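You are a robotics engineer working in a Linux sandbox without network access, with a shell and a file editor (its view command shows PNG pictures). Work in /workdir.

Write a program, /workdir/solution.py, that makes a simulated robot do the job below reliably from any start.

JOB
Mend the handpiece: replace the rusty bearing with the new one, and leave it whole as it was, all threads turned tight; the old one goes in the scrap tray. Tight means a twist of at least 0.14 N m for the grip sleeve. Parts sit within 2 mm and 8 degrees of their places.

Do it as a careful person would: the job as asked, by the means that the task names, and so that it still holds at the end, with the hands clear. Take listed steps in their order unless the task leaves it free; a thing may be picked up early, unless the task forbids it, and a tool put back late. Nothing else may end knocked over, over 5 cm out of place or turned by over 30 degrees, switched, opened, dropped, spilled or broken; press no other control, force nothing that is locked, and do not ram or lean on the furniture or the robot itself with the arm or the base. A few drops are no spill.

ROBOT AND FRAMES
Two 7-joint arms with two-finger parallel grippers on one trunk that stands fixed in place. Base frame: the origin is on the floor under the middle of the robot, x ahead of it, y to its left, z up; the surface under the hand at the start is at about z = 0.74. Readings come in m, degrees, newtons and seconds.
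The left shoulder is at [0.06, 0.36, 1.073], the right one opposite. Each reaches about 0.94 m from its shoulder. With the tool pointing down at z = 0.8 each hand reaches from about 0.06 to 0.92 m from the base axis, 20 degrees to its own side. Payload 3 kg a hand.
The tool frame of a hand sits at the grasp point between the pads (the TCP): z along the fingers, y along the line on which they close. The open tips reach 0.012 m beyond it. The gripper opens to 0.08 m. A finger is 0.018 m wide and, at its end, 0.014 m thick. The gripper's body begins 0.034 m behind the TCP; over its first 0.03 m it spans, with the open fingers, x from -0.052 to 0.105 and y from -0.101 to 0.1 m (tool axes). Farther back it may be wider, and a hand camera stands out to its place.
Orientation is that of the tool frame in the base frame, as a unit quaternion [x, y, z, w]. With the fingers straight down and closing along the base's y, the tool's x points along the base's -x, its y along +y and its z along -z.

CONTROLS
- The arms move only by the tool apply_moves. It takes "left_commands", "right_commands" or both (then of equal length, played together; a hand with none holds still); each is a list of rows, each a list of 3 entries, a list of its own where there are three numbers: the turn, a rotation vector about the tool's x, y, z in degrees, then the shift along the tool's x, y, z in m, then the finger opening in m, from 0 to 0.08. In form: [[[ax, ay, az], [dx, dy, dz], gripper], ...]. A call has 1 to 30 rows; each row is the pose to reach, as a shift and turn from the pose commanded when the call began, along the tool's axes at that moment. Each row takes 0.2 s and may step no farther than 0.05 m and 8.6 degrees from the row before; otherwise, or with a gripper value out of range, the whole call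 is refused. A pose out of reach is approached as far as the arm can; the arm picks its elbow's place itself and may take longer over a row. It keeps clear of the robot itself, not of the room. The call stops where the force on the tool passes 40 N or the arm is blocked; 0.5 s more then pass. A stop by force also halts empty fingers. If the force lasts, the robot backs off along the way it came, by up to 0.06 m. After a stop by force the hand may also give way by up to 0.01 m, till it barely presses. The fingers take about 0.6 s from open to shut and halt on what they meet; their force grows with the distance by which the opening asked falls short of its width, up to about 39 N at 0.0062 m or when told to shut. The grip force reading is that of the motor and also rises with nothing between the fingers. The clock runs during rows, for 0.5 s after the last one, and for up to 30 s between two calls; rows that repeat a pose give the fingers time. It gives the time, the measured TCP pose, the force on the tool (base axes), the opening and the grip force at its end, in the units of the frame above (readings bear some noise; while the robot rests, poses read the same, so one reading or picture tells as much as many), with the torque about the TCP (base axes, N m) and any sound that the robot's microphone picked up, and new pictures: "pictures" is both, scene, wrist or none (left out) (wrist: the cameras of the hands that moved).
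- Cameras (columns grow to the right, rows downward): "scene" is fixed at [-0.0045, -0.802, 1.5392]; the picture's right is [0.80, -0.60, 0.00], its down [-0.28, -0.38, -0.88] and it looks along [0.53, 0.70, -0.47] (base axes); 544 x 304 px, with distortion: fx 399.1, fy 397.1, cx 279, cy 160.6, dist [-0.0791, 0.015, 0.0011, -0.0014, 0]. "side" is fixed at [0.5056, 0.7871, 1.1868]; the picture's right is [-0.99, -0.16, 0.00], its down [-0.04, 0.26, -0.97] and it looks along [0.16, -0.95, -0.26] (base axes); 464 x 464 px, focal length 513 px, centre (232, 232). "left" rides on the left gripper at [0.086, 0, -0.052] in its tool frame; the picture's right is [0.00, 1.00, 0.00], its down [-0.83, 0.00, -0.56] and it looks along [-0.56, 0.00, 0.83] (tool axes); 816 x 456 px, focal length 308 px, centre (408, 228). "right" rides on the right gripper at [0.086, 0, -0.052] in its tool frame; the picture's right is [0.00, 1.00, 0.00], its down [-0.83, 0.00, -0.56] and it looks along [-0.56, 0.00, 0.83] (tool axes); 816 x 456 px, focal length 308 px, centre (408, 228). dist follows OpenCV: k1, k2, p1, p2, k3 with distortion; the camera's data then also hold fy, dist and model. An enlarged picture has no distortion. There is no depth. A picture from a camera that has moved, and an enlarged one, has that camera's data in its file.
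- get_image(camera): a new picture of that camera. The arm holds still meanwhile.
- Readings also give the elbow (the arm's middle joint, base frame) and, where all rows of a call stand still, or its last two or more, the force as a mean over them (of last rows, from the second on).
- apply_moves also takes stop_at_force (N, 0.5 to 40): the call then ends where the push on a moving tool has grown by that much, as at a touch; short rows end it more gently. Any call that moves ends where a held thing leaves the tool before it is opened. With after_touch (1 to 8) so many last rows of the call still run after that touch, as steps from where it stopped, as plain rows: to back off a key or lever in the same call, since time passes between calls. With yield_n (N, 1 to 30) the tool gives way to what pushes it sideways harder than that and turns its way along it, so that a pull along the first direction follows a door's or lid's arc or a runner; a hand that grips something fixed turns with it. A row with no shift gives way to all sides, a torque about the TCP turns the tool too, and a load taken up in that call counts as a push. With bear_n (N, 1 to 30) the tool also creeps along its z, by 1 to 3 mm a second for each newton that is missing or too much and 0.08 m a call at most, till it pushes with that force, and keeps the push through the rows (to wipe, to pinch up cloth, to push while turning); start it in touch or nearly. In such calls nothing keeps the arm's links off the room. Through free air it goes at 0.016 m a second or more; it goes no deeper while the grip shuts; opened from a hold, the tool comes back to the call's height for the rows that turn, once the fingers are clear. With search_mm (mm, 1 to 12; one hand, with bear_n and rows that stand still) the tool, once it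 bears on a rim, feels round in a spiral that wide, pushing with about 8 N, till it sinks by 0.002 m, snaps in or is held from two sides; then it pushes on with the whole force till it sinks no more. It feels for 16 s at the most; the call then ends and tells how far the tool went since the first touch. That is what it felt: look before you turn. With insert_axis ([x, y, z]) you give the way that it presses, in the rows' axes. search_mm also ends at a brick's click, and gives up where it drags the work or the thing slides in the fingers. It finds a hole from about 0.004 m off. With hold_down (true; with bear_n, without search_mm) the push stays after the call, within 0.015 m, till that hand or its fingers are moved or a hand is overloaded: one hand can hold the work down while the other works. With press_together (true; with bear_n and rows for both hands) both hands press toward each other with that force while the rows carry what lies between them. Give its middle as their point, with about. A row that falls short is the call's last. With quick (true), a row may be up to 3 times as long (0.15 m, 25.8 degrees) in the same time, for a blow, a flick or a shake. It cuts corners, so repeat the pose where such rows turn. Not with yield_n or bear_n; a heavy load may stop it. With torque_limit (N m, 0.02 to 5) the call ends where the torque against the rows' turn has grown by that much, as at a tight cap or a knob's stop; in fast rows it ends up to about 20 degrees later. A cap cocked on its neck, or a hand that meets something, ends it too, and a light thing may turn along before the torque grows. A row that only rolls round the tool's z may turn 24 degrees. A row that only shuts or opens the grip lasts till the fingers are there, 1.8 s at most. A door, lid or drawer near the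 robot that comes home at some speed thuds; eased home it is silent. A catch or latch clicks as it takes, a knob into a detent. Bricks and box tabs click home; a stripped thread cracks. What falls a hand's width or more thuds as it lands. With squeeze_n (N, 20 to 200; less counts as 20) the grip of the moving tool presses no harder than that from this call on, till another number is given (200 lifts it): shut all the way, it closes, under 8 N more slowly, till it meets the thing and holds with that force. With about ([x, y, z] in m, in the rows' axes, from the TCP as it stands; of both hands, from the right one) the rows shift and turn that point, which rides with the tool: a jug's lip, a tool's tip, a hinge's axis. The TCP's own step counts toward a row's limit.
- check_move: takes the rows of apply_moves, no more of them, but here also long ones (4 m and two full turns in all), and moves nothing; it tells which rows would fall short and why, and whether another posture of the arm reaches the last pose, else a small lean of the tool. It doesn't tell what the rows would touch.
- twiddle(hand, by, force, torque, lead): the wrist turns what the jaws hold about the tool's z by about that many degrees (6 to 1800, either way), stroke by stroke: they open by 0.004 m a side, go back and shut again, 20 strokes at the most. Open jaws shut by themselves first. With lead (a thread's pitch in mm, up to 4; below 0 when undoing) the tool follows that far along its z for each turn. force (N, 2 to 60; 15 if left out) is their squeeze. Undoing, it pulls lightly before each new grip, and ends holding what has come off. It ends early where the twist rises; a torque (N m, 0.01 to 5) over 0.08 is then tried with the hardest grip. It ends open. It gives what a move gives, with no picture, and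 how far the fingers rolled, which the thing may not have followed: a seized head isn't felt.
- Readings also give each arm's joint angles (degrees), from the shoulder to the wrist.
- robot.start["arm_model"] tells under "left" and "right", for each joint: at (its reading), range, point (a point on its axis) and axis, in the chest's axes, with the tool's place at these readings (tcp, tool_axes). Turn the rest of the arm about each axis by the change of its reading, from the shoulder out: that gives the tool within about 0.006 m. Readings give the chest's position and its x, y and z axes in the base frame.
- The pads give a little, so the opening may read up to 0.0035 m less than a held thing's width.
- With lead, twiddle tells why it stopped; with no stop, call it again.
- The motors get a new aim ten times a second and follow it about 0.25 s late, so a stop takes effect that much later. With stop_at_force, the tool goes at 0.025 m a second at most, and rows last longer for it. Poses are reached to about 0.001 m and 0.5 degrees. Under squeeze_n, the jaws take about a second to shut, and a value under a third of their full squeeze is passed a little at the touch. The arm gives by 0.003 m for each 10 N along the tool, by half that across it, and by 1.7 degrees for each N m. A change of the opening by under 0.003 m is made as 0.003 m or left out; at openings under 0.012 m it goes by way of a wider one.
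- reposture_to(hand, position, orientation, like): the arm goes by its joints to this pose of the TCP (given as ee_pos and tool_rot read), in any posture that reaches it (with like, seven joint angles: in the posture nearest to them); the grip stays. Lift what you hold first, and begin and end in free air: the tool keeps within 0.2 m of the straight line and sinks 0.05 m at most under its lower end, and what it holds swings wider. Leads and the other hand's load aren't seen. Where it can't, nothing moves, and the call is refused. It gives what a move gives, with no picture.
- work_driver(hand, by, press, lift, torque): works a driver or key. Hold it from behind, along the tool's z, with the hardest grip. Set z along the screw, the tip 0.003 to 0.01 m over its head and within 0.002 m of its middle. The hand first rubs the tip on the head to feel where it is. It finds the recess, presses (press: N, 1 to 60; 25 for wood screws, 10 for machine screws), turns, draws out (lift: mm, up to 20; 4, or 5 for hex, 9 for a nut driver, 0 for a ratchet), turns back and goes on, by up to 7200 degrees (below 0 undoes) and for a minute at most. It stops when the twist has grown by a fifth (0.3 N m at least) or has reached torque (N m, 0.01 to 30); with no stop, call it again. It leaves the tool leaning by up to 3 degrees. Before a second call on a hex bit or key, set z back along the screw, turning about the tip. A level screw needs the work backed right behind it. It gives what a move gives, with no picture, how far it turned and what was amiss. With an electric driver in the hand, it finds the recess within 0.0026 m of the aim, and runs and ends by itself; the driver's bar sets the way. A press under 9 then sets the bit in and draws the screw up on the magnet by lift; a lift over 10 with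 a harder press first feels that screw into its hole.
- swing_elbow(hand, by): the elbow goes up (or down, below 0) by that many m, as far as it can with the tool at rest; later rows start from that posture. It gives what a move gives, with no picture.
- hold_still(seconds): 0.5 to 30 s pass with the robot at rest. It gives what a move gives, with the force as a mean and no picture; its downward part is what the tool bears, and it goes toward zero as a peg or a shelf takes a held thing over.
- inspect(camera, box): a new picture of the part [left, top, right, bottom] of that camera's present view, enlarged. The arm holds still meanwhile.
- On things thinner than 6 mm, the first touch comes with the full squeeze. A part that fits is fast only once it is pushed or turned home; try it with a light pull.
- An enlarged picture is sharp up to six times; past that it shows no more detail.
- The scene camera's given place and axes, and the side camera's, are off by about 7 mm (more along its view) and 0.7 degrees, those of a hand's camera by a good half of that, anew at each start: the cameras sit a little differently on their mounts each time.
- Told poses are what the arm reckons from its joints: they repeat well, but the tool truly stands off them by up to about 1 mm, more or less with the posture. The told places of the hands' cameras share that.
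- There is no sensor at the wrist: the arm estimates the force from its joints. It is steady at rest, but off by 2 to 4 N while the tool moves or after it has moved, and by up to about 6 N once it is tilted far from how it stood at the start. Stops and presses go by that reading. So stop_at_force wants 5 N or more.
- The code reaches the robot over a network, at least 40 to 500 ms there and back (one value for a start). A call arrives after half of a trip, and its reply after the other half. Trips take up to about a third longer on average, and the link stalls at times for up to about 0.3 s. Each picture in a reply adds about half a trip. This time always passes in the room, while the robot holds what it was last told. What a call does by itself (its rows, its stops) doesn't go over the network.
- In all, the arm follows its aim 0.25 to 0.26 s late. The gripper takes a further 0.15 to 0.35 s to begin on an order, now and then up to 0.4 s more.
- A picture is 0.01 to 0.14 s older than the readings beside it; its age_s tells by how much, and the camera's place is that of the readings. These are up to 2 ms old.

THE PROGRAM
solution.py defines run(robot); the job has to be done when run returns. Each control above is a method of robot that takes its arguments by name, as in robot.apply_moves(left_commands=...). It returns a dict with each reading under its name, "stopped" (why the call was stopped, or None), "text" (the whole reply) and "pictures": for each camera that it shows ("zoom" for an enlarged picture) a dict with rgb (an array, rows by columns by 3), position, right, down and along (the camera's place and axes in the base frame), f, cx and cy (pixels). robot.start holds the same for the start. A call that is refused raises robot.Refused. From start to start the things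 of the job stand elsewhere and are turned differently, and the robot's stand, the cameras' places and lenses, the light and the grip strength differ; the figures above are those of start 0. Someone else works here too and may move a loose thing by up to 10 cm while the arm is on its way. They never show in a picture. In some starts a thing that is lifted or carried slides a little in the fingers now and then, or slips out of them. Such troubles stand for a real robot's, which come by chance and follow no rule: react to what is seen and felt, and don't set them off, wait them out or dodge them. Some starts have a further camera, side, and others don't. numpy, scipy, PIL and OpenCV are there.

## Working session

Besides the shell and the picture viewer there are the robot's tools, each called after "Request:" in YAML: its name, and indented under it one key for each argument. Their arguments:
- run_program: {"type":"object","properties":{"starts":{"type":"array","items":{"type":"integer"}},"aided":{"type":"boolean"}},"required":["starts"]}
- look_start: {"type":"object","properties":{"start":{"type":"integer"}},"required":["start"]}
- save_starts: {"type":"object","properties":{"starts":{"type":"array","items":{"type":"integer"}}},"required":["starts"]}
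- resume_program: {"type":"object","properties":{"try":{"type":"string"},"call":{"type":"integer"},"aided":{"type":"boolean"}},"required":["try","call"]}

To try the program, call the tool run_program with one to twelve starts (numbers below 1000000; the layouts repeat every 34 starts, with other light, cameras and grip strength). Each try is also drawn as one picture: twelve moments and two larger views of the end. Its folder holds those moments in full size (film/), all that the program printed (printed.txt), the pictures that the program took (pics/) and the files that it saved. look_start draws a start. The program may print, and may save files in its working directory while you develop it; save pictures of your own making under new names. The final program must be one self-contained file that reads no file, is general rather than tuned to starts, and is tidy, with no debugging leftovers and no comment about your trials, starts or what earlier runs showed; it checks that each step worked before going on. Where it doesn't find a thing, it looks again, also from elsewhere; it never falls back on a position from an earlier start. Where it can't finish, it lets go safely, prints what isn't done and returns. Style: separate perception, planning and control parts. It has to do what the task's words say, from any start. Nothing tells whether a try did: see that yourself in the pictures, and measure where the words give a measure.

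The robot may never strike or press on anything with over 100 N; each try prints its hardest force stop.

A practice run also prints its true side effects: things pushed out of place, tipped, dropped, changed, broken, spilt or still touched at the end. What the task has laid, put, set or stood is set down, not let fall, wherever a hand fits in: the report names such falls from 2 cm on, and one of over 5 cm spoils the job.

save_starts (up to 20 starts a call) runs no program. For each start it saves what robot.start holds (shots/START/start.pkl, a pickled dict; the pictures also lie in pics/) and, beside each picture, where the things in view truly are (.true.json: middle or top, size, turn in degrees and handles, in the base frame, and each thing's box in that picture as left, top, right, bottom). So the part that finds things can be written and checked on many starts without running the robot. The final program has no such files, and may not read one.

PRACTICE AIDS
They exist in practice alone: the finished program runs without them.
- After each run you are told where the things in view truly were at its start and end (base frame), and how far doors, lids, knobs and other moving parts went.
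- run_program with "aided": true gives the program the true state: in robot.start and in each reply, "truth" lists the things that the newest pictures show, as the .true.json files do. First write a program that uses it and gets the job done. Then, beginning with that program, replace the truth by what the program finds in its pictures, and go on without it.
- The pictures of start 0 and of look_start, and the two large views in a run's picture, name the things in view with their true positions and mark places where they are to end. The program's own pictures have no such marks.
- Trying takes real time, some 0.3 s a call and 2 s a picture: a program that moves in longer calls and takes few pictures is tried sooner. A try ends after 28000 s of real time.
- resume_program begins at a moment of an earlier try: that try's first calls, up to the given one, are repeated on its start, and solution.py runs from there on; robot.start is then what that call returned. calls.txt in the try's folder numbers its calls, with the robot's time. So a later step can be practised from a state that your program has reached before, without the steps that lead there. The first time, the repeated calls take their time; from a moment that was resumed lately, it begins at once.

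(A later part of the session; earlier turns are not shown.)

```bash
cd /workdir; cat dev/src/40_plan.py
```

```text
# ======================================================================================
# Planning
# ======================================================================================

LOOKING_Z = 0.965
AMPLE_CLEARANCE = 0.015
LEAST_CLEARANCE = 0.002
TILTS = (0, 8, -8, 15, -15, 22, -22, 28, 34, -26, 41, 45, 48)
TILT_RANGE = (-28, 47)      # beyond this the camera or the back of the hand meets the table
DICE = np.random.default_rng(0)


@dataclass(frozen=True)
class Stance:
    """A pose of the tool: the heading of its camera side, and the tilt of the fingers toward that side."""
    p: np.ndarray
    azimuth: float
    tilt: float = 0.0

    @cached_property
    def pose(self):
        return Pose(self.p, turned(UP * self.azimuth) @ np.diag([1.0, -1, -1]) @ turned([0, self.tilt, 0]))

    def at_height(self, z):
        return replace(self, p=at_height(self.p, z))

    def raised(self, height):
        return self.at_height(self.p[2] + height)

    def bringing(self, tool_point, place):
        """The same orientation, with a point that rides on the tool brought to a place."""
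        return replace(self, p=place - self.pose.R @ tool_point)

    def swung(self, angle, axis):
        return Stance(axis + turned(UP * angle) @ (self.p - axis), self.azimuth + angle, self.tilt)

    def toward(self, other, share):
        return Stance(self.p + share * (other.p - self.p), self.azimuth + share * (other.azimuth - self.azimuth),
                      self.tilt + share * (other.tilt - self.tilt))

    def turn_to(self, other):
        return float(np.hypot(other.azimuth - self.azimuth, other.tilt - self.tilt))


def steps_through(stances, shift, turn=7.5):
    """Evenly paced stances that lead from the first one through the others, no step longer than a shift or a turn."""
    steps = []
    for start, end in zip(stances, stances[1:]):
        count = int(np.ceil(max(norm(end.p - start.p) / shift, start.turn_to(end) / turn, 1)))
        steps += [start.toward(end, step / count) for step in range(1, count + 1)]
    return steps


def hand_boxes(opening):
    """Lower and upper corners, in the tool frame, of the fingertips, fingers, palm, its back, and the camera."""
    tips, fingers = opening / 2 + 0.0145, opening / 2 + 0.028
    return np.array([[(-0.009, -tips, -0.006), (0.009, tips, 0.012)],
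                     [(-0.010, -fingers, -0.034), (0.010, fingers, -0.006)],
                     [(-0.022, -0.104, -0.125), (0.033, 0.104, -0.034)],
                     [(-0.054, -0.025, -0.085), (-0.022, 0.025, -0.044)],
                     [(0.033, -0.028, -0.105), (0.114, 0.028, -0.048)]])


def body_bottom(stance):
    """The height of the lowest point of the hand, leaving out the fingers."""
    return min(stance.pose.place(lattice(*box.T))[:, 2].min() for box in hand_boxes(0)[2:])


def tip_edge(tilt):
    """The lowest edge of the fingertips, in the tool frame."""
    return np.array([-0.009 * np.clip(tilt / 5, -1, 1), 0, 0.012])


def above_surface(stance, z):
    """The stance, raised as far as its fingertips need to stay over a height."""
    return stance.raised(max(0.0, z - stance.pose.place(tip_edge(stance.tilt))[2]))


def overlooking(stance, z):
    """The stance, raised till its camera has a clear view of something whose top is at a height."""
    stance = above_surface(stance, z + 0.018)
    return stance.raised(max(0.0, z + 0.07 - (stance.pose @ CAMERA_MOUNT).p[2]))


def underside(stance, hold):
    """The height of the lowest point of the hand, or of a part that has slid in it as far as it can."""
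    return min(body_bottom(stance), stance.p[2] - 0.015 - (hold.part.shape.length if hold else 0))


def passing(stance, hold):
    """The stance, raised till the hand and what it holds can pass over the handpiece."""
    return stance.raised(max(0.0, HANDPIECE_TOP + 0.015 - underside(stance, None), CONE_TOP + 0.006 - underside(stance, hold)))


def hovering(stance, hold):
    """The stance, raised till the hand and what it holds are over any part that stands on the table."""
    return stance.raised(max(0.0, TABLE_Z + SLEEVE.shape.length + 0.005 - underside(stance, hold)))


def is_close(start, goal):
    return norm((goal.p - start.p)[:2]) < 0.008 and start.turn_to(goal) < 8


def route(start, goal, hold):
    """Waypoints up from one stance and across to above another.  Long turns are made with the hand upright."""
    if is_close(start, goal):
        return [stance.at_height(max(start.p[2], goal.p[2])) for stance in (start, goal)]
    lowest = max(passing(stance.at_height(TABLE_Z), hold).p[2] for stance in (start, goal))
    first, last = start.at_height(max(lowest, start.p[2])), goal.at_height(max(lowest, goal.p[2]))
    if abs(last.azimuth - first.azimuth) < 30 or max(abs(first.tilt), abs(last.tilt)) < 20:
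        return [first, last]
    return [first, Stance(first.toward(last, abs(first.tilt) / 150).p, first.azimuth),
            Stance(last.toward(first, abs(last.tilt) / 150).p, last.azimuth), last]


class Limb:
    """What an arm can reach, and where its links then are."""
    UPPER_ARM, FOREARM, STRETCH, GIRTH = 0.327, 0.393, 0.708, 0.06

    def __init__(self, side, start):
        model = start['arm_model'][side]
        self.shoulder = np.array(start['chest position']) + np.array(model['point'][1]) @ np.array(start['chest axes'])
        self.sign = 1 if side == 'left' else -1
        self.roll_range = model['range'][6]
        self.missed = []        # stances that the arm has failed to get to

    def azimuth_at(self, point, roll):
        """The hand's azimuth over a point, for an angle of the arm's last joint."""
        return heading(point - self.shoulder) + 180 + self.sign * roll

    def roll_for(self, point, azimuth):
        middle = np.mean(self.roll_range)
        return middle + self.sign * wrapped(azimuth - self.azimuth_at(point, middle))

    def azimuth_range(self, point, spare=0.0):
        low, high = self.roll_range
        return sorted(self.azimuth_at(point, roll) for roll in (low + 14 + spare, high - 14 - spare))

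    def azimuths(self, point, liked, spare=0.0):
        """Azimuths that the hand can take over a point, the nearest to a liked one first."""
        low, high = self.azimuth_range(point, spare)
        return sorted(np.arange(low, high + 1, 10), key=lambda azimuth: abs(azimuth - liked))

    def nearest_over(self, place, farthest, z):
        outward = at_height(place - self.shoulder, 0)
        return at_height(self.shoulder + unit(outward) * np.clip(norm(outward), 0.35, farthest), z)

    def wrist(self, pose):
        flange = pose.p - 0.207 * pose.axis
        outward = flange - self.shoulder
        return flange - 0.088 * unit(outward - pose.axis * (outward @ pose.axis))

    def reaches(self, stance):
        if any(norm((stance.p - other.p)[:2]) < 0.015 and stance.turn_to(other) < 15 for other in self.missed):
            return False
        return norm(self.wrist(stance.pose) - self.shoulder) < self.STRETCH

    def drawn_in(self, stance):
        """The stance, drawn toward the shoulder as far as it takes to bring it within reach."""
        wrist = self.wrist(stance.pose) - self.shoulder
        excess = norm(wrist[:2]) - np.sqrt(self.STRETCH ** 2 - wrist[2] ** 2)
        return replace(stance, p=stance.p - max(excess, 0.0) * unit(at_height(wrist, 0)))

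    def path(self, stances):
        """Steps for free travel from the first stance through the others, all of them within reach."""
        return steps_through([stances[0], *map(self.drawn_in, steps_through(stances, 0.03))], 0.04, 8.0)

    def links(self, pose):
        """Middles of spheres that cover the wrist and the forearm, with the elbow up."""
        wrist = self.wrist(pose)
        inward, distance = unit(self.shoulder - wrist), norm(self.shoulder - wrist)
        along = (self.FOREARM ** 2 - self.UPPER_ARM ** 2 + distance ** 2) / (2 * distance)
        rise = np.sqrt(max(self.FOREARM ** 2 - along ** 2, 0))
        forearm = along * inward + rise * unit(UP - inward * inward[2])
        spine, aside = wrist + np.outer(np.linspace(0, 1, 9), forearm), 0.06 * unit(np.cross(forearm, pose.axis))
        return np.vstack([pose.p - np.outer([0.15, 0.19, 0.23], pose.axis), spine - aside, spine, spine + aside])

    def clearance(self, stance, opening, obstacles):
        """The least distance from the hand and forearm to a cloud of points; below zero if the stance is not to be had."""
        if not self.reaches(stance) or body_bottom(stance) < TABLE_Z + 0.004:
            return -1.0
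        boxes = hand_boxes(opening)
        beyond = abs(stance.pose.local(obstacles)[:, None] - boxes.mean(1)) - (boxes[:, 1] - boxes[:, 0]) / 2
        to_hand = (np.linalg.norm(np.maximum(beyond, 0), axis=2) + np.minimum(beyond.max(2), 0)).min()
        return min(to_hand, cdist(obstacles, self.links(stance.pose)).min() - self.GIRTH)


def box_points(pose, size, hollow=False):
    length, width, height = size
    points = lattice(np.linspace(-length / 2, length / 2, 13), np.linspace(-width / 2, width / 2, 11),
                     np.linspace(height, 0, int(height / 0.02) + 2))
    on_rim = (abs(points[:, :2]) > np.array([length, width]) / 2 - MM).any(1)
    return pose.place(points[on_rim] if hollow else points)


def column_points(pose, radius, length):
    ring = np.array([radius * towards(angle) for angle in range(0, 360, 45)])
    return pose.place((ring[:, None] + np.outer(np.linspace(0, length, int(length / 0.012) + 2), UP)).reshape(-1, 3))


def part_points(part, pose):
    return column_points(pose, part.shape.radius, part.shape.length)


def stray_points(patch):
    return box_points(patch.pose, (patch.length, patch.width, np.clip(patch.length, 0.02, 0.055)), hollow=True)


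@dataclass
class Bench:
    """What is known of the things on the table."""
    plate: Pose
    card: Pose
    tray: Pose
    block: Pose
    floor_plan: TopView
    mounted: dict                                   # the height of each part that is on the handpiece
    loose: dict = field(default_factory=dict)       # the pose of each part that rests off the handpiece

    def bodies(self, without=None, handpiece=True):
        """A cloud of points for each known thing."""
        clouds = [box_points(self.plate, PLATE_SIZE), box_points(self.plate, CLAMP_SIZE, hollow=True),
                  self.plate.place(CLAMP_SCREW), box_points(self.tray, TRAY_SIZE, hollow=True),
                  box_points(self.block, BLOCK_SIZE)]
        if handpiece:
            clouds += [column_points(self.plate, radius, top - TABLE_Z) for radius, top in BARE_HANDPIECE]
            clouds += [part_points(part, Pose(at_height(self.plate.p, z))) for part, z in self.mounted.items()]
        if self.card is not None:
            across = span(CARD_SIZE[0] / 2 + 0.006, 0.018)
            sheet = lattice([0], across, np.linspace(0, CARD_SIZE[2], 20))
            sheet += np.outer(sheet[:, 2], [np.tan(np.radians(CARD_LEAN)), 0, 0])
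            clouds.append(self.card.place(np.vstack([sheet, lattice([CARD_SIZE[1]], across, [0])])))
        return clouds + [part_points(part, pose) for part, pose in self.loose.items() if part is not without]

    def obstacles(self, without=None, handpiece=True, strays=(), floor=TABLE_Z):
        """All points that stand higher than the surface on which the hand is to work."""
        points = np.vstack(self.bodies(without, handpiece) + [stray_points(patch) for patch in strays])
        return points[points[:, 2] > floor + 0.0015]

    def around(self, part, strays=()):
        """The obstacles to taking a loose part."""
        return self.obstacles(part, strays=strays, floor=floor_under(part, self.loose[part]))

    def surfaces(self):
        """Pose, size and height of what a part may come to rest on, besides the table."""
        return [(self.plate, CLAMP_SIZE, TABLE_Z + CLAMP_SIZE[2]), (self.plate, PLATE_SIZE, TABLE_Z + PLATE_SIZE[2]),
                (self.tray, TRAY_SIZE, TRAY_FLOOR), (self.block, BLOCK_SIZE, TABLE_Z + BLOCK_SIZE[2])]

    def level_under(self, place):
        """The height of the surface under a point, leaving out what stands well above it."""
        for pose, size, z in self.surfaces():
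            if z < place[2] + 0.008 and (abs(pose.local(place))[:2] < np.array(size[:2]) / 2).all():
                return z
        return TABLE_Z

    def settled(self, part, pose):
        """The pose in which a part rests that is seen about as in a given one.  The bur may lie across a step."""
        shape, middle = part.shape, pose.place(part.shape.middle)
        if part is not BUR:
            return shape.resting(pose, self.level_under(at_height(middle, shape.lowest(pose))))
        if pose.is_upright:
            return pose
        spine = np.outer(np.linspace(0, shape.length, 40), UP)
        least = np.interp(spine[:, 2], *shape.outside.T[::-1]) + [self.level_under(point) for point in pose.place(spine)]
        poses = [shape.lying(middle, heading(pose.axis), slope) for slope in span(20, 1)]
        return min((pose.raised((least - pose.place(spine)[:, 2]).max()) for pose in poses),
                   key=lambda pose: pose.place(BUR_BAND)[2])

    def bur_in_block(self):
        return Pose(self.block.place(HOLE_PLACES[1]) - HOLE_DEPTH * UP)

    def in_tray(self, part):
        return part in self.loose and self.level_under(self.loose[part].place(part.shape.middle)) == TRAY_FLOOR

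    def nooks(self, near):
        """Places on the fixture, in the tray and on the block, the nearest first."""
        places = [at_height(place, z) for pose, (length, width, _), z in self.surfaces()
                  for place in pose.place(lattice(np.linspace(-0.4, 0.4, 1 + round(length / 0.033)) * length,
                                                  np.linspace(-0.4, 0.4, 1 + round(width / 0.033)) * width, [0]))]
        return sorted((place for place in places if norm((place - self.plate.p)[:2]) > 0.02),
                      key=lambda place: norm(place - near))

    def free_spots(self, limb, strays):
        """Bare places on the table, first those near the fixture that have room all round and are in easy reach."""
        plan = self.floor_plan
        spots = plan.points[::5, ::5].reshape(-1, 3)
        bare = plan.cell * cv2.distanceTransform(plan.table.astype(np.uint8), cv2.DIST_L2, 3)[::5, ::5].ravel()
        room = np.minimum(bare, cdist(spots[:, :2], self.obstacles(strays=strays)[:, :2]).min(1))
        stretch = np.linalg.norm((spots - limb.shoulder)[:, :2], axis=1)
        cost = (np.linalg.norm(spots - self.plate.p, axis=1) + 4 * np.maximum(0.085 - room, 0)
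                + 3 * np.maximum(abs(stretch - 0.52) - 0.1, 0))
        return [spots[index] for index in cost.argsort() if room[index] > 0.035]


def rank_stances(limb, candidates, opening, obstacles, least=LEAST_CLEARANCE, sweep=lambda stance: [stance]):
    """The candidates with ample room in their order, then the tighter ones by their room.

    `sweep` gives the stances that the hand will pass through when it works from a candidate.
    """
    tight = []
    for stance in candidates:
        room = min(limb.clearance(passed, opening, obstacles) for passed in sweep(stance))
        if room >= AMPLE_CLEARANCE:
            yield stance
        elif room >= least:
            tight.append((round(-room / (2 * MM)), len(tight), stance))
    yield from (stance for *_, stance in sorted(tight))


def stances_over(limb, place, tilts, liked_roll=0.0, spare_roll=0.0):
    """Stances with the TCP at a place: by the order of the tilts, then by nearness to a roll of the wrist."""
    azimuths = limb.azimuths(place, limb.azimuth_at(place, liked_roll), spare_roll)
    return [Stance(place, azimuth, tilt) for tilt in tilts for azimuth in azimuths]


def is_deep(part, height):
    """Whether the end of the spindle keeps upright fingers from getting down to a bearing at a height."""
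    return part in BEARINGS and height + part.grip < LOWEST_TCP_OVER_SPINDLE - 0.0015


def lean_left(hold):
    """How far a held part still leans when the hand, down at the table, has stood it up as far as it can."""
    return np.inf if hold.askew else abs(hold.tilt - np.clip(hold.tilt, *TILT_RANGE))


def anchor(part, pose):
    """The point of a resting part at which the fingers take it."""
    return pose.place((part.grip if pose.is_upright else part.waist) * UP)


def floor_under(part, pose):
    """The height of the surface on which a part rests, where the fingers take it."""
    return part.shape.lowest(pose) if pose.is_upright else anchor(part, pose)[2] - part.shape.radius


def pad_point(tilt, height):
    """The middle of the pads' level chord at a height over their lowest edge, in the tool frame."""
    cos, sin, _ = towards(abs(tilt))
    inset = min(0.009, height / max(2 * sin, 1e-6))
    return np.array([np.sign(tilt) * (inset - 0.009), 0, 0.012 - (height - inset * sin) / cos])


@dataclass(frozen=True)
class Grasp:
    """A way of taking a resting part.  `shift` and `offset` move the hand off it, along and across the pads."""
    part: Part
    pose: Pose
    azimuth: float
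    tilt: float
    shift: float = 0.0
    offset: float = 0.0
    spare: float = SPARE_OPENING

    @cached_property
    def stance(self):
        place = anchor(self.part, self.pose) + turned(self.azimuth * UP) @ (self.shift, self.offset, 0)
        stance = Stance(place, self.azimuth, self.tilt)
        if self.pose.is_upright:
            return above_surface(stance, floor_under(self.part, self.pose) + 0.001)
        return stance.bringing(pad_point(self.tilt, min(self.part.shape.radius, 0.01)), place)

    @property
    def skew(self):
        """How far the fingers are turned off the axis of a lying part."""
        return 0.0 if self.pose.is_upright else wrapped(2 * (self.azimuth - heading(self.pose.axis))) / 2

    @property
    def opening(self):
        part, (cos, sin, _) = self.part, towards(abs(self.skew))
        by_sides = (part.width + 0.03 * sin) / max(cos, 1e-6)
        by_ends = part.width * cos + 2 * max(part.waist, part.shape.length - part.waist) * sin
        return min(by_sides, by_ends) + 2 * abs(self.offset) + self.spare

    @property
    def hold(self):
        squared = self.pose.swung(turned(self.skew * UP), anchor(self.part, self.pose))
        hold = Hold.of(self.part, self.stance.pose, squared)
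        return replace(hold, foot=hold.foot * (1, 0, 1), askew=abs(self.skew) > 1)

    def room(self, limb, obstacles):
        return limb.clearance(self.stance, self.opening, obstacles) if self.opening <= 0.08 else -1.0

    def following(self, pose):
        """The same grasp for the part in a slightly different pose."""
        turn = 0 if pose.is_upright else wrapped(heading(pose.axis) - heading(self.pose.axis))
        return replace(self, pose=pose, azimuth=self.azimuth + turn)


def stance_of(grasp):
    return [grasp.stance]


def square_grasps(limb, part, pose, tilts, liked_roll=0.0):
    """Grasps that take a resting part by its middle and square to its axis."""
    if pose.is_upright:
        azimuths = limb.azimuths(pose.p, limb.azimuth_at(pose.p, liked_roll))
    else:
        low, high = limb.azimuth_range(pose.p)
        azimuths = [azimuth for azimuth in heading(pose.axis) + span(720, 180) if low < azimuth < high]
    return [Grasp(part, pose, azimuth, tilt) for tilt in tilts for azimuth in azimuths]


def good_grasps(limb, part, pose, liked_roll=0.0):
    """Grasps from which a resting part can be fitted or stood up at once, the best first."""
    if pose.is_upright:
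        return square_grasps(limb, part, pose, [0], liked_roll)
    return sorted((grasp for grasp in square_grasps(limb, part, pose, TILTS)
                   if grasp.hold.is_sound or lean_left(grasp.hold) <= part.righting),
                  key=lambda grasp: lean_left(grasp.hold))


def odd_grasps(limb, part, pose, obstacles):
    """Grasps of any kind for a part in a tight place, the best first.  The best of random ones are improved."""
    azimuths = limb.azimuth_range(pose.p)

    def grasp_at(dials):
        azimuth, tilt = (np.interp(dial, (-1, 1), limits) for dial, limits in zip(dials, (azimuths, TILT_RANGE)))
        return Grasp(part, pose, azimuth, tilt, 0.006 * dials[2], 0.025 * dials[3] ** 3, spare=0.007)

    def merit(dials):
        grasp = grasp_at(dials)
        oddness = 0.1 * abs(grasp.offset) + 0.15 * abs(grasp.shift) + 0.00002 * (abs(grasp.skew) + abs(grasp.tilt))
        return min(grasp.room(limb, obstacles), 0.008) - oddness

    found = []
    for draws in DICE.uniform(-1, 1, (10, 120, 4)):
        best = max(draws, key=merit)
        for _ in range(5):
            best = max([best, *np.clip(DICE.normal(best, (0.04, 0.15, 0.3, 0.2), (12, 4)), -1, 1)], key=merit)
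        found.append(best)
    return [grasp for grasp in map(grasp_at, sorted(found, key=merit, reverse=True))
            if grasp.room(limb, obstacles) > LEAST_CLEARANCE / 2]


def ways_to_take(limb, part, pose, obstacles, liked_roll):
    """All grasps for a resting part that have room, the best first."""
    for grasps in (good_grasps(limb, part, pose, liked_roll), square_grasps(limb, part, pose, TILTS, liked_roll)):
        yield from islice(rank_stances(limb, grasps, part.opening, obstacles, 0.004, stance_of), 25)
    yield from odd_grasps(limb, part, pose, obstacles)


def placing(hold, spot, azimuth, tilt):
    """The stance in which the held part touches a surface at a spot, and the pose in which it will rest there."""
    shape, stance = hold.part.shape, Stance(spot, azimuth, tilt)
    stands = abs(tilt - hold.tilt) < hold.part.righting + 8
    stance = stance.bringing(hold.foot if stands else hold.pose.place(shape.middle), spot)
    held = stance.pose @ hold.pose
    stance = above_surface(stance.raised(spot[2] - shape.lowest(held)), spot[2])
    return stance, Pose(spot) if stands else shape.lying(spot, heading(held.axis), shape.slopes[-1])


def placing_tilt(hold):
    """The hand's tilt for setting a part down: upright if it will come to stand, else as flat as can be."""
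    wanted = hold.tilt
    if lean_left(hold) > hold.part.righting + 2:
        wanted += (90 + hold.part.shape.slopes[-1]) * (1 if hold.tilt < 10 else -1)
    spot = at_height(UP, TABLE_Z)
    return next(tilt for tilt in np.linspace(np.clip(wanted, -35, 50), 0, 51)
                if body_bottom(placing(hold, spot, 0, tilt)[0]) > TABLE_Z + 0.006)


def table_landings(bench, limb, taker, hold, liked_roll, strays):
    """Ways of setting a held part down with ample room: the stance, the spot, and good stances for a taker there."""
    part, tilt, obstacles = hold.part, placing_tilt(hold), bench.obstacles(strays=strays)
    for spot in bench.free_spots(taker, strays):
        for azimuth in limb.azimuths(spot, limb.azimuth_at(spot, liked_roll)):
            stance, resting = placing(hold, spot, azimuth, tilt)
            if limb.clearance(stance, part.opening, obstacles) >= AMPLE_CLEARANCE:
                takes = list(islice((grasp.stance for grasp in good_grasps(taker, part, resting)
                                     if grasp.room(taker, obstacles) >= AMPLE_CLEARANCE), 3))
                if takes:
                    yield stance, spot, takes
                if resting.is_upright:
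                    break


def tray_landings(bench, limb, hold, liked_roll):
    """Stances for laying a held part in the tray, the best first."""
    spots = [at_height(spot, TRAY_FLOOR)
             for spot in bench.tray.place(sorted(lattice(span(0.02, 0.01), span(0.01, 0.01), [0]), key=norm))]
    candidates = (placing(hold, spot, stance.azimuth, tilt)[0]
                  for tilt in TILTS for spot in spots for stance in stances_over(limb, spot, [tilt], liked_roll))
    return rank_stances(limb, candidates, hold.part.opening, bench.obstacles(floor=TRAY_FLOOR))
```

```bash
cd /workdir; cat dev/src/50_control.py dev/debug.py
```

```text
# ======================================================================================
# Control
# ======================================================================================

class Trouble(Exception):
    """A step did not work."""


class DeadEnd(Trouble):
    """A step did not work, and trying it again will not help."""


class Arm:
    """One arm with its gripper and camera."""
    GIVE = 0.00055      # how far the hand yields upright for each newton

    def __init__(self, robot, side):
        self.robot, self.side = robot, side
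        self.limb = Limb(side, robot.start)
        self.first_picture = robot.start['pictures'][side]
        self.read(robot.start)
        self.trust_reading()
        self.opening = min(self.width, 0.08)
        self.hold = None
        self.mount_error, self.mount_support = measure_mount(self.first_picture, self.width)
        self.table_tint = table_tint(View(self.first_picture, self.mount_error))

    def call(self, control, **arguments):
        try:
            return getattr(self.robot, control)(**arguments)
        except self.robot.Refused as refusal:
            raise Trouble(f'a call for the {self.side} arm was refused: {refusal}') from refusal

    # Readings

    def read(self, reply):
        self.pose = Pose(np.array(reply[f'{self.side}_ee_pos']),
                         Rotation.from_quat(reply[f'{self.side}_tool_rot']).as_matrix())
        self.width = reply[f'{self.side}_width']
        self.roll = reply[f'{self.side}_joint angles'][6]
        self.stopped = reply['stopped']
        self.clicked = any(line.startswith('heard') and 'snap' in line for line in reply['text'].splitlines())
        self.fell_short = 'out of reach' in reply['text']

    def trust_reading(self):
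        """Rows count from the pose last commanded, which is not told; take the measured pose for it."""
        self.aim, self.aim_doubt, self.turn_doubt = self.pose, 1.0, 1.0

    @property
    def stance(self):
        by_joint = self.limb.azimuth_at(self.aim.p, self.roll)
        azimuth = by_joint + wrapped(heading(self.aim.R[:, 1]) + 90 - by_joint)
        tilt = np.degrees(np.arctan2(self.aim.R[2, 0], -self.aim.R[2, 2]))
        return Stance(self.aim.p, azimuth, float(tilt))

    @property
    def lag(self):
        """How far the hand stands above its aim."""
        return self.pose.p[2] - self.aim.p[2]

    @property
    def is_loaded(self):
        return self.hold is not None and self.opening == 0 and self.width > 0.0012

    def is_at(self, stance):
        return norm(self.pose.p - stance.p) < 0.005 and norm(turn_of(self.pose.R.T @ stance.pose.R)) < 3

    # Pictures

    def view_of(self, picture):
        view = View(picture, self.mount_error)
        view.table_tint = self.table_tint
        for block in FINGER_BLOCKS:
            for corners in on_both_fingers(block, self.width):
                view.cover(view.tool.place(corners))
        return view

    def picture(self):
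        return self.call('get_image', camera=self.side)['pictures'][self.side]

    def look(self):
        return self.view_of(self.picture())

    def zoom(self, point, size):
        """An enlarged picture that shows a field of the given size round a point."""
        whole = self.first_picture
        frame = np.array(np.shape(whole['rgb'])[1::-1], float)
        local = (self.pose @ CAMERA_MOUNT).local(point)
        scale = whole['f'] / max(local[2], 0.02)
        half = frame / 2 * np.clip(scale * size / frame[1], 1 / 6, 0.95)
        middle = np.clip(scale * local[:2] + (whole['cx'], whole['cy']), half, frame - half)
        box = [int(round(edge)) for edge in (*(middle - half), *(middle + half))]
        return self.view_of(self.call('inspect', camera=self.side, box=box)['pictures']['zoom'])

    def check_mount(self):
        """Measure the camera's place again, against the present background, unless it is sure already."""
        if self.mount_support < 0.8 and self.opening > 0:
            error, support = measure_mount(self.picture(), self.width)
            if support > self.mount_support:
                self.mount_error, self.mount_support = error, support

    # Motion

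    def commands(self, poses):
        rows, turn = [], np.zeros(3)
        for step in (self.aim.inverse() @ pose for pose in poses):
            short = turn_of(step.R)
            turn = short if norm(short - turn) < 180 else short - 360 * unit(short)
            rows.append([turn.tolist(), step.p.tolist(), self.opening])
        return {f'{self.side}_commands': rows}

    def can_reach(self, *stances):
        """Ask the robot whether the hand can travel to the first of the stances and go on through the others."""
        steps = self.limb.path([self.stance, *route(self.stance, stances[0], self.hold)])
        rows = steps[::-(1 + len(steps) // 16)][::-1] + list(stances)
        return 'fall short' not in self.call('check_move', **self.commands([stance.pose for stance in rows]))['text']

    def play(self, stances, free=True):
        """Send stances as rows.  After a move through free air the reading mends the reckoned aim."""
        gap = turn_of(self.aim.R.T @ stances[0].pose.R)
        shares = np.linspace(0, 1, int(np.ceil(norm(gap) / 8.3)) + 1)[1:-1]
        poses = [Pose(self.aim.p, self.aim.R @ turned(gap * share)) for share in shares]
        poses += [stance.pose for stance in stances]
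        for first in range(0, len(poses), 30):
            start, rows = self.aim, poses[first:first + 30]
            self.read(self.call('apply_moves', **self.commands(rows)))
            if self.stopped or self.fell_short:
                self.trust_reading()
                if self.stopped:
                    raise Trouble(f'the {self.side} hand was stopped: {self.stopped}')
                return
            self.aim = rows[-1]
            self.aim_doubt += (norm(self.aim.p - start.p) / 0.1) ** 2 * (self.turn_doubt + 0.05) + 0.02
            self.turn_doubt += 0.02
            if free:
                self.aim_doubt /= self.aim_doubt + 1
                self.turn_doubt /= self.turn_doubt + 1
                self.aim = Pose(self.aim.p + self.aim_doubt * (self.pose.p - self.aim.p),
                                self.aim.R @ turned(self.turn_doubt * turn_of(self.aim.R.T @ self.pose.R)))

    def move(self, *stances, speed=0.03, free=True):
        self.play(steps_through([self.stance, *stances], speed), free)

    def rise(self):
        self.move(passing(self.stance, self.hold), speed=0.015)

    def cross_to(self, goal):
        """Go up and across to above a stance."""
        for _ in range(2):
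            steps = self.limb.path([self.stance, *route(self.stance, goal, self.hold)])
            self.play(steps)
            if self.is_at(steps[-1]):
                return
        self.limb.missed.append(goal)
        raise Trouble(f'the {self.side} hand cannot get over {goal.p.round(3)}')

    def travel(self, goal):
        """Go up, across and down to a stance, slowly at the end.  A stance that it fails to get to is noted."""
        if not is_close(self.stance, goal):
            self.cross_to(goal)
        if self.aim.p[2] > goal.p[2] + 0.012:
            way = [self.stance, goal.at_height(self.aim.p[2]), goal.raised(0.01)]
            steps = self.limb.path(way) + steps_through([way[-1], goal], 0.004)
        else:
            steps = steps_through([self.stance, *route(self.stance, goal, self.hold), goal], 0.015)
        try:
            self.play(steps)
            if not self.is_at(goal):
                self.move(goal, speed=0.004)
            if not self.is_at(goal):
                raise Trouble(f'the {self.side} hand cannot get to {goal.p.round(3)}')
        except Trouble:
            if self.hold is None:
                self.limb.missed.append(goal)
            raise

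    def settle(self, goal, tolerance=0.0003):
        """Come to a stance exactly; small wiggles get the joints over their friction."""
        self.travel(goal)
        for wiggle in range(6):
            error = goal.p - self.pose.p
            if norm(error[:2]) < tolerance and abs(error[2]) < 0.0006:
                return
            self.play([replace(goal, p=goal.p + MM * (towards(137 * wiggle) + 2 * UP)), goal, goal])

    def set_jaws(self, opening):
        """Open to a width, or shut with the whole force if it is 0."""
        if opening != self.opening:
            self.opening = opening
            self.play([self.stance] * 4, free=False)

    def feel_down(self, stance, force, step=0.0015):
        """Go down in short steps till the hand is at a stance or a catch snaps (True), or it bears with a force."""
        for _ in range(int((self.aim.p[2] - stance.p[2] + force * self.GIVE) / step) + 4):
            if self.pose.p[2] < stance.p[2] + 0.0005:
                return True
            if self.lag > force * self.GIVE:
                break
            self.play([stance.at_height(self.aim.p[2] - step)] * 2, free=False)
            if self.clicked:
                return True
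        return False

    def relax(self):
        """Stop pushing or pulling."""
        self.move(self.stance.at_height(self.pose.p[2]), speed=0.004, free=False)

    def wring(self, stance, axis, swing, end_z, pitch):
        """Turn to and fro about the spindle while the aim moves to a height, by `pitch` for each degree turned.

        The turning uses up most of the friction of a tight fit, so the part does not slide in the fingers.
        """
        quarter = np.linspace(0, swing, int(np.ceil(swing / 8)) + 1)
        angles = np.concatenate([quarter[1:], quarter[-2::-1], -quarter[1:], -quarter[-2::-1]])
        start_z = self.aim.p[2]
        angles = np.tile(angles, 1 + int(abs(end_z - start_z) / (4 * swing * pitch)))
        heights = np.linspace(start_z, end_z, len(angles) + 1)[1:]
        self.play([stance.swung(angle, axis).at_height(z) for angle, z in zip(angles, heights)], free=False)

    def twiddle_until(self, news, **options):
        """Turn the held part on its thread, stroke by stroke.  Returns whether it ended with the awaited news."""
        for _ in range(4):
            self.read(self.call('twiddle', hand=self.side, force=30, **options))
            self.trust_reading()
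            self.opening = 0.0 if self.width < self.hold.part.width + 0.001 else min(self.width, 0.08)
            if news in (self.stopped or ''):
                return True
        return False


# ---- development tracing ----
import functools, traceback
np.set_printoptions(precision=4, suppress=True, linewidth=200)
class _D: t = 0; truth = {}; n = 0; job = None; depth = 0; calls = 0
_KEY = {'bur': 'grinding bur', 'nose cone': 'nose cone', 'grip sleeve': 'grip sleeve', 'front bearing': 'red', 'spring': 'prel', 'spacer': 'brass', 'rusty bearing': 'rusty', 'new bearing': 'bearing'}
def _tr(part):
    for k, t in _D.truth.items():
        if k.startswith(_KEY[part.name]): return t
_D.file = open('log.txt', 'w'); _D.said = 0
def _log(*a):
    print('%6.1f c%d' % (_D.t, _D.calls) + ' ' * _D.depth, *a, file=_D.file, flush=True)
    if str(a[0]).startswith('TROUBLE') and _D.said < 4: _D.said += 1; print('c%d' % _D.calls, ' '.join(map(str, a[1:]))[:110])
class _Spy:
    def __init__(s, r): s._r = r; s.start = r.start; s.Refused = r.Refused
    def __getattr__(s, k):
        f = getattr(s._r, k)
        def g(**kw):
            _D.calls += 1
            r = f(**kw); _D.t = r.get('time_s', _D.t)
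            if k == 'check_move':
                if 'every row' not in r['text']: _log('  check:', r['text'][:130].replace('\n', ' '))
                return r
            if r.get('truth'): _D.truth.update({t['name']: t for t in r['truth'] if 'centre' in t})
            x = [l[:150] for l in r['text'].split('\n') if l.startswith(('heard', 'stopped', 'fingers rolled')) or 'out of reach' in l]
            if x or r.get('stopped'): _log('  !', x or r['stopped'][:150])
            return r
        return g
def _trace(cls, name, post=None, quiet=False):
    f = getattr(cls, name)
    @functools.wraps(f)
    def g(s, *a, **k):
        nm = ' '.join(x.name for x in a if isinstance(x, Part))
        if not quiet: _log('>', name, nm)
        _D.depth += 1
        try: r = f(s, *a, **k)
        except Trouble as e:
            if not getattr(e, 'told', 0): _log('TROUBLE in', name, ':', str(e)[:160]); e.told = 1
            raise
        finally: _D.depth -= 1
        if post: _log(' ', name, nm, post(s, r, *a))
        return r
    setattr(cls, name, g)
def _overlay(view, shape, pose, tag):
    im = ((view.rgb / 255) ** 0.7 * 255).astype(np.uint8)[:, :, ::-1].copy()
    _, px, _ = projected_outline(shape, pose, view)
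    for (u, v), ok in zip(px, view.shows(px)):
        if abs(u) < 5000 and abs(v) < 5000: cv2.circle(im, (int(round(u * 16)), int(round(v * 16))), 16, (0, 255, 255) if ok else (255, 0, 255), -1, cv2.LINE_AA, 4)
    im = im[::-1, ::-1].copy(); cv2.putText(im, tag, (190, 22), 0, 0.7, (0, 0, 255), 2)
    _D.n += 1; cv2.imwrite('o%03d.jpg' % _D.n, im)
    import pickle
    pickle.dump(dict(png=cv2.imencode('.png', view.rgb.astype(np.uint8))[1], blind=cv2.imencode('.png', view.blind)[1], told=(view.told.p, view.told.R), camera=(view.camera.p, view.camera.R), f=view.f, centre=view.centre, tint=view.table_tint, truth=_D.truth, pose=(pose.p, pose.R)), open('o%03d.pkl' % _D.n, 'wb'))
_ls = locate_shape
def locate_shape(shape, view, *a, **k):
    fit = _ls(shape, view, *a, **k)
    parts = [p for p in (BUR, CONE, SLEEVE, FRONT_BEARING, SPRING, SPACER, RUSTY_BEARING, NEW_BEARING) if p.shape is shape or (p is BUR and shape is SUNK_BUR) or (p is SPRING and shape is HELD_SPRING)]
    nm = parts[0].name if parts else 'wire'; c = fit.pose.place(shape.middle); e = ''
    ts = [t for t in map(_tr, parts) if t]
    if ts:
        t = min(ts, key=lambda t: norm(c - t['centre'])); e = 'err %s tilt %s' % (((c - t['centre']) * 1e3).round(1), t['tilt'])
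    _overlay(view, shape, fit.pose, 'c%d %s %.2f' % (_D.calls, nm, fit.support))
    _log('   fit o%03d %s sup %.2f seen %.2f at %s lean %.1f %s' % (_D.n, nm, fit.support, fit.seen, fit.pose.p, angle_between(fit.pose.axis, UP), e))
    return fit
_st = lambda a: 'p %s lag %.1f w %.4f' % (a.pose.p, a.lag * 1e3, a.width)
_sn = lambda s: s and 'az %.0f tilt %.0f p %s' % (s.azimuth, s.tilt, s.p)
for _n in ('survey', 'lay_aside', 'fit', 'take_off', 'set_down', 'pick_up', 'stow_bur', 'scrap', 'check_scrapped', 'search', 'recover', 'find', 'drive', 'lay_in_tray', 'release', 'look_around'):
    _trace(Job, _n)
_trace(Job, 'check_hold', lambda s, r: 'foot %s tilt %.1f w %.4f' % ((r.foot * 1e3).round(1), r.tilt, s.arm.width), True)
_trace(Job, 'find_axis', lambda s, r, *a: '%s %s mount %s %.2f' % (r, s.arm.side, s.arm.mount_error.p, s.arm.mount_support), True)
_trace(Job, 'grip', lambda s, r, *a: s.arm.side + ' ' + _st(s.arm) + ' q7 %.0f tilt %.0f' % (s.arm.roll, a[0].tilt), True)
_trace(Job, 'is_home', lambda s, r, p, t: '%s off %.1f' % (r, (s.mounted[p] - p.seat) * 1e3), True)
_trace(Job, 'stance_aside', lambda s, r, *a: _sn(r), True)
_sp = set_in_planes
def set_in_planes(*a):
    r = _sp(*a); _log('   lean by planes', r.axis * 57.3, 'cross %.2f' % norm(np.cross(*a[2])), _tr(BUR) and _tr(BUR)['tilt']); return r
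_trace(Job, 'enter', lambda s, r, *a: r)
_trace(Job, 'identify', lambda s, r, *a: '%s at %s' % (r, a[1]), True)
_trace(Job, 'spot_on_table', lambda s, r, *a: r and _sn(r[0]), True)
_trace(Job, 'choose_grasp', lambda s, r, *a: r and _sn(r.stance) + ' skew %d shift %.0f off %.0f hold %.0f %s room %.1f' % (r.skew, r.shift * 1e3, r.offset * 1e3, r.hold.tilt, s.arm.side, 1e3 * r.room(s.arm.limb, s.bench.around(r.part))), True)
_trace(Arm, 'feel_down', lambda s, r, *a: '%s to %.4f %s' % (r, a[0].p[2], _st(s)), True)
_trace(Arm, 'wring', lambda s, r, *a: _st(s), True)
_so = stands_out
def stands_out(*a):
    r = _so(*a); _log('   stands_out %.2f' % r); return r
_fs = find_strays
def find_strays(views, bodies, centre, reach):
    r = _fs(views, bodies, centre, reach)
    if r:
        v = views[-1].ignoring(bodies); im = ((v.rgb / 255) ** 0.7 * 255).astype(np.uint8)[:, :, ::-1].copy(); im[v.blind > 0] //= 2
        for p in r: cv2.polylines(im, [v.project(p.pose.place([(a * p.length / 2, b * p.width / 2, 0) for a, b in ((1, 1), (1, -1), (-1, -1), (-1, 1))])).astype(np.int32)], True, (0, 255, 255), 1)
        _D.n += 1; cv2.imwrite('o%03d.jpg' % _D.n, im[::-1, ::-1])
        _log('   strays o%03d' % _D.n, ['%s %.0fx%.0f' % (p.pose.p[:2].round(3), p.length * 1e3, p.width * 1e3) for p in r])
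    return r
import pickle, os
_PARTS = {p.name: p for p in (*STACK, NEW_BEARING)}
class _Pk(pickle.Pickler):
    def persistent_id(s, o):
        if isinstance(o, Part): return ('part', o.name)
        if isinstance(o, Shape): return ('shape', next(n for n, p in _PARTS.items() if p.shape is o))
        if isinstance(o, _Spy): return ('robot', 0)
        if isinstance(o, type) and o.__module__ == Pose.__module__ and globals().get(o.__name__) is o: return ('class', o.__name__)
class _Up(pickle.Unpickler):
    def persistent_load(s, i):
        return {'part': lambda n: _PARTS[n], 'shape': lambda n: _PARTS[n].shape, 'robot': lambda n: _D.spy, 'class': lambda n: globals()[n]}[i[0]](i[1])
_D.step = 0; _D.skip = 0; _D.only = 99; _D.resume = None; _D.recovering = False
def _snap(job):
    with open('s%04d.pkl' % _D.calls, 'wb') as f: _Pk(f).dump((job, _D.step, _D.calls))
_persist = Job.persist
def _persist2(s, step, part=None):
    if part is None: return _persist(s, step)
    _D.step += 1
    if _D.step < _D.skip or _D.step >= _D.skip + _D.only: return
    _snap(s)
    if _D.recovering: _D.recovering = False; s.recover(part)
    return _persist(s, step, part)
Job.persist = _persist2
_recover = Job.recover
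def _recover2(s, part):
    _snap(s); return _recover(s, part)
Job.recover = _recover2
_DROPS = []     # (method, part name, height of the TCP or None, shift in xy)
def _dropper(name):
    f = getattr(Job, name)
    def g(s, *a, **k):
        for d in list(_DROPS):
            if s.arm.hold and d[:2] == (name, s.arm.hold.part.name):
                _DROPS.remove(d); arm = s.arm
                st = arm.stance; st = replace(st, p=at_height(s.axis + d[3], d[2]), tilt=d[4] if len(d) > 4 else st.tilt); arm.travel(st)
                _log('TEST DROP', d); arm.set_jaws(arm.hold.part.opening); arm.play([arm.stance] * 5); arm.rise(); arm.set_jaws(0.0)
        return f(s, *a, **k)
    setattr(Job, name, g)
for _n in ('set_down', 'stow_bur', 'lay_in_tray', 'entry_azimuth'): _dropper(_n)
def run(robot):
    _D.spy = _Spy(robot)
    try:
        if _D.resume:
            job, _D.skip, _D.calls = _Up(open(_D.resume, 'rb')).load(); job.survey = lambda: None
            _snap0 = _snap
            globals()['_snap'] = lambda j: None
        else: job = Job(_D.spy)
        job.run()
    except Exception: print(traceback.format_exc())
    _log('END')
```

```bash
cd /workdir; grep -v "feel_down\|  wring\|check:" runs/036_start0/log.txt | awk '{split($2,a,"c"); if (a[2]>=630) print}' | cut -c1-170 | grep -n "bur\|TROUBLE\|END" | tail -50
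```

```text
39:1469.3 c730  TROUBLE in fit : the left hand was stopped: stopped in row 9 (left hand): the held thing left the tool; the commanded pose is now the measured one
64:1523.6 c770   TROUBLE in set_down : the nose cone does not rest where it should
83:1559.3 c791  TROUBLE in fit : the left hand was stopped: stopped in row 11 (left hand): the held thing left the tool; the commanded pose is now the measured one
109:1624.5 c841 > fit bur
110:1624.5 c841  > pick_up bur
111:1624.5 c842     choose_grasp bur az 5 tilt 48 p [0.5729 0.1206 0.7549] skew 0 shift 0 off 0 hold -39 left room 58.5
112:1638.2 c848      fit o167 bur sup 0.64 seen 1.00 at [0.6129 0.1234 0.7413] lean 87.2 err [-0.4  0.2  0.4] tilt 87
114:1644.1 c852       fit o168 bur sup 0.67 seen 0.74 at [0.6149 0.1238 0.7658] lean 87.2 err [ 1.6 -0.2 -0. ] tilt 87
116:1654.1 c856      fit o169 bur sup 0.88 seen 0.73 at [0.6913 0.0701 0.9237] lean 0.2 err [0.2 0.  0.1] tilt 0
118:1654.1 c856  > enter bur
119:1670.0 c869    enter bur True
120:1670.0 c869  > drive bur
122:1685.8 c882      fit o170 bur sup 0.77 seen 1.00 at [0.6901 0.0701 0.8674] lean 0.7 err [ 0.1 -0.2 -0.3] tilt 0
123:1685.8 c882    is_home bur True off 0.8
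128:1697.9 c889 END
```

```bash
cd /workdir; grep "TROUBLE\|TEST\|identify\|choose_grasp\|END\|> search\|> fit\|> lay_aside" runs/036_start6/log.txt | cut -c1-170 | head -90
```

```text
  35.1 c24  > search new bearing
  43.0 c30     identify new bearing True at [ 0.6705 -0.0353  0.74  ]
  43.0 c30 > lay_aside bur
  61.7 c43  TEST DROP ('stow_bur', 'bur', 0.9, array([-0.05,  0.1 ,  0.  ]), -40)
  74.0 c52    TROUBLE in check_hold : the bur is no longer in the fingers
  80.4 c58   > search bur
 111.8 c78      identify bur True at [0.5723 0.201  0.74  ]
 111.8 c78 > lay_aside bur
 111.8 c78 > lay_aside nose cone
 131.4 c90  TROUBLE in lay_aside : the left hand cannot get to [0.55  0.169 0.86 ]
 132.6 c92 > lay_aside nose cone
 147.7 c106 > lay_aside grip sleeve
 272.8 c119  TEST DROP ('set_down', 'grip sleeve', 0.88, array([-0.14, -0.  ,  0.  ]), -45)
 288.6 c127    TROUBLE in check_hold : the grip sleeve is no longer in the fingers
 293.1 c130   > search grip sleeve
 302.8 c138      identify grip sleeve True at [0.5467 0.049  0.74  ]
 302.8 c138 > lay_aside grip sleeve
 302.8 c138 > lay_aside front bearing
 355.1 c165 > lay_aside spring
 378.1 c178  TEST DROP ('set_down', 'spring', 0.86, array([-0.08,  0.2 ,  0.  ]), -50)
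 392.6 c186    TROUBLE in check_hold : the spring is no longer in the fingers
 397.6 c189   > search spring
 401.8 c194      identify spring False at [ 0.6079 -0.1111  0.74  ]
 427.7 c209      identify spring False at [ 0.6041 -0.1073  0.74  ]
 436.4 c215      identify spring True at [0.5205 0.103  0.74  ]
 436.4 c215 > lay_aside spring
 436.4 c215 > lay_aside spacer
 456.8 c226  TEST DROP ('set_down', 'spacer', 0.86, array([-0.22,  0.05,  0.  ]), -50)
 469.6 c234    TROUBLE in check_hold : the spacer is no longer in the fingers
 474.5 c237   > search spacer
 478.9 c242      identify spacer False at [ 0.6071 -0.1094  0.74  ]
 505.1 c257      identify spacer False at [ 0.6037 -0.1075  0.74  ]
 514.6 c263      identify spacer True at [0.4009 0.1464 0.74  ]
 514.6 c263 > lay_aside spacer
 616.3 c305 > fit new bearing
 616.3 c306     choose_grasp new bearing az 112 tilt 0 p [ 0.6701 -0.0349  0.7535] skew 0 shift 0 off 0 hold -0 left room 15.5
 624.2 c310     choose_grasp new bearing az 42 tilt 0 p [ 0.6701 -0.0349  0.7535] skew 0 shift 0 off 0 hold -0 left room 11.8
 743.8 c352 > fit spacer
 743.8 c353     choose_grasp spacer az 143 tilt 0 p [0.3992 0.1496 0.7565] skew 0 shift 0 off 0 hold -0 left room 84.5
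 751.4 c358     choose_grasp spacer az 143 tilt 0 p [0.3992 0.1496 0.7565] skew 0 shift 0 off 0 hold -0 left room 84.5
 787.5 c390 > fit spring
 787.5 c391     choose_grasp spring az 116 tilt 0 p [0.5239 0.1071 0.7533] skew 0 shift 0 off 0 hold 0 left room 6.8
 832.9 c429 > fit front bearing
 832.9 c430     choose_grasp front bearing az 166 tilt 0 p [0.6572 0.2637 0.753 ] skew 0 shift 0 off 0 hold -0 left room 40.8
 901.7 c456 > fit grip sleeve
 901.7 c457     choose_grasp grip sleeve az 157 tilt -24 p [0.5314 0.078  0.7592] skew 45 shift 6 off 0 hold -120 left room 1.8
 931.3 c480   TROUBLE in set_down : the grip sleeve does not rest where it should
 933.7 c481   > search grip sleeve
 944.6 c490      identify grip sleeve True at [ 0.5329 -0.0364  0.74  ]
 944.6 c490 > fit grip sleeve
 944.6 c491     choose_grasp grip sleeve az -27 tilt -26 p [ 0.5477 -0.0408  0.7591] skew 0 shift 0 off 0 hold 70 left room 8.6
 981.7 c519     choose_grasp grip sleeve az 135 tilt 0 p [ 0.5371 -0.0356  0.7755] skew 0 shift 0 off 0 hold -0 left room 46.0
 988.5 c523     choose_grasp grip sleeve az 135 tilt 0 p [ 0.5371 -0.0356  0.7755] skew 0 shift 0 off 0 hold -0 left room 46.0
1137.3 c576 > fit nose cone
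1137.3 c577     choose_grasp nose cone az 144 tilt 0 p [0.5521 0.0679 0.754 ] skew 0 shift 0 off 0 hold -0 left room 47.4
1145.3 c583   TROUBLE in pick_up : the nose cone does not rest where it should
1148.3 c584   > search nose cone
1180.6 c604      identify nose cone True at [ 0.6039 -0.1098  0.74  ]
1180.6 c604 > fit nose cone
1180.6 c605     choose_grasp nose cone az 134 tilt 0 p [ 0.6078 -0.1078  0.754 ] skew 0 shift 0 off 0 hold -0 left room 36.0
1227.5 c645 > fit bur
1227.5 c646     choose_grasp bur az 150 tilt 28 p [0.5902 0.1966 0.755 ] skew 0 shift 0 off 0 hold -59 left room 22.3
1249.3 c661   TROUBLE in enter : the left hand cannot get to [0.68  0.075 0.935]
1250.5 c663 > fit bur
1295.9 c703 END
```

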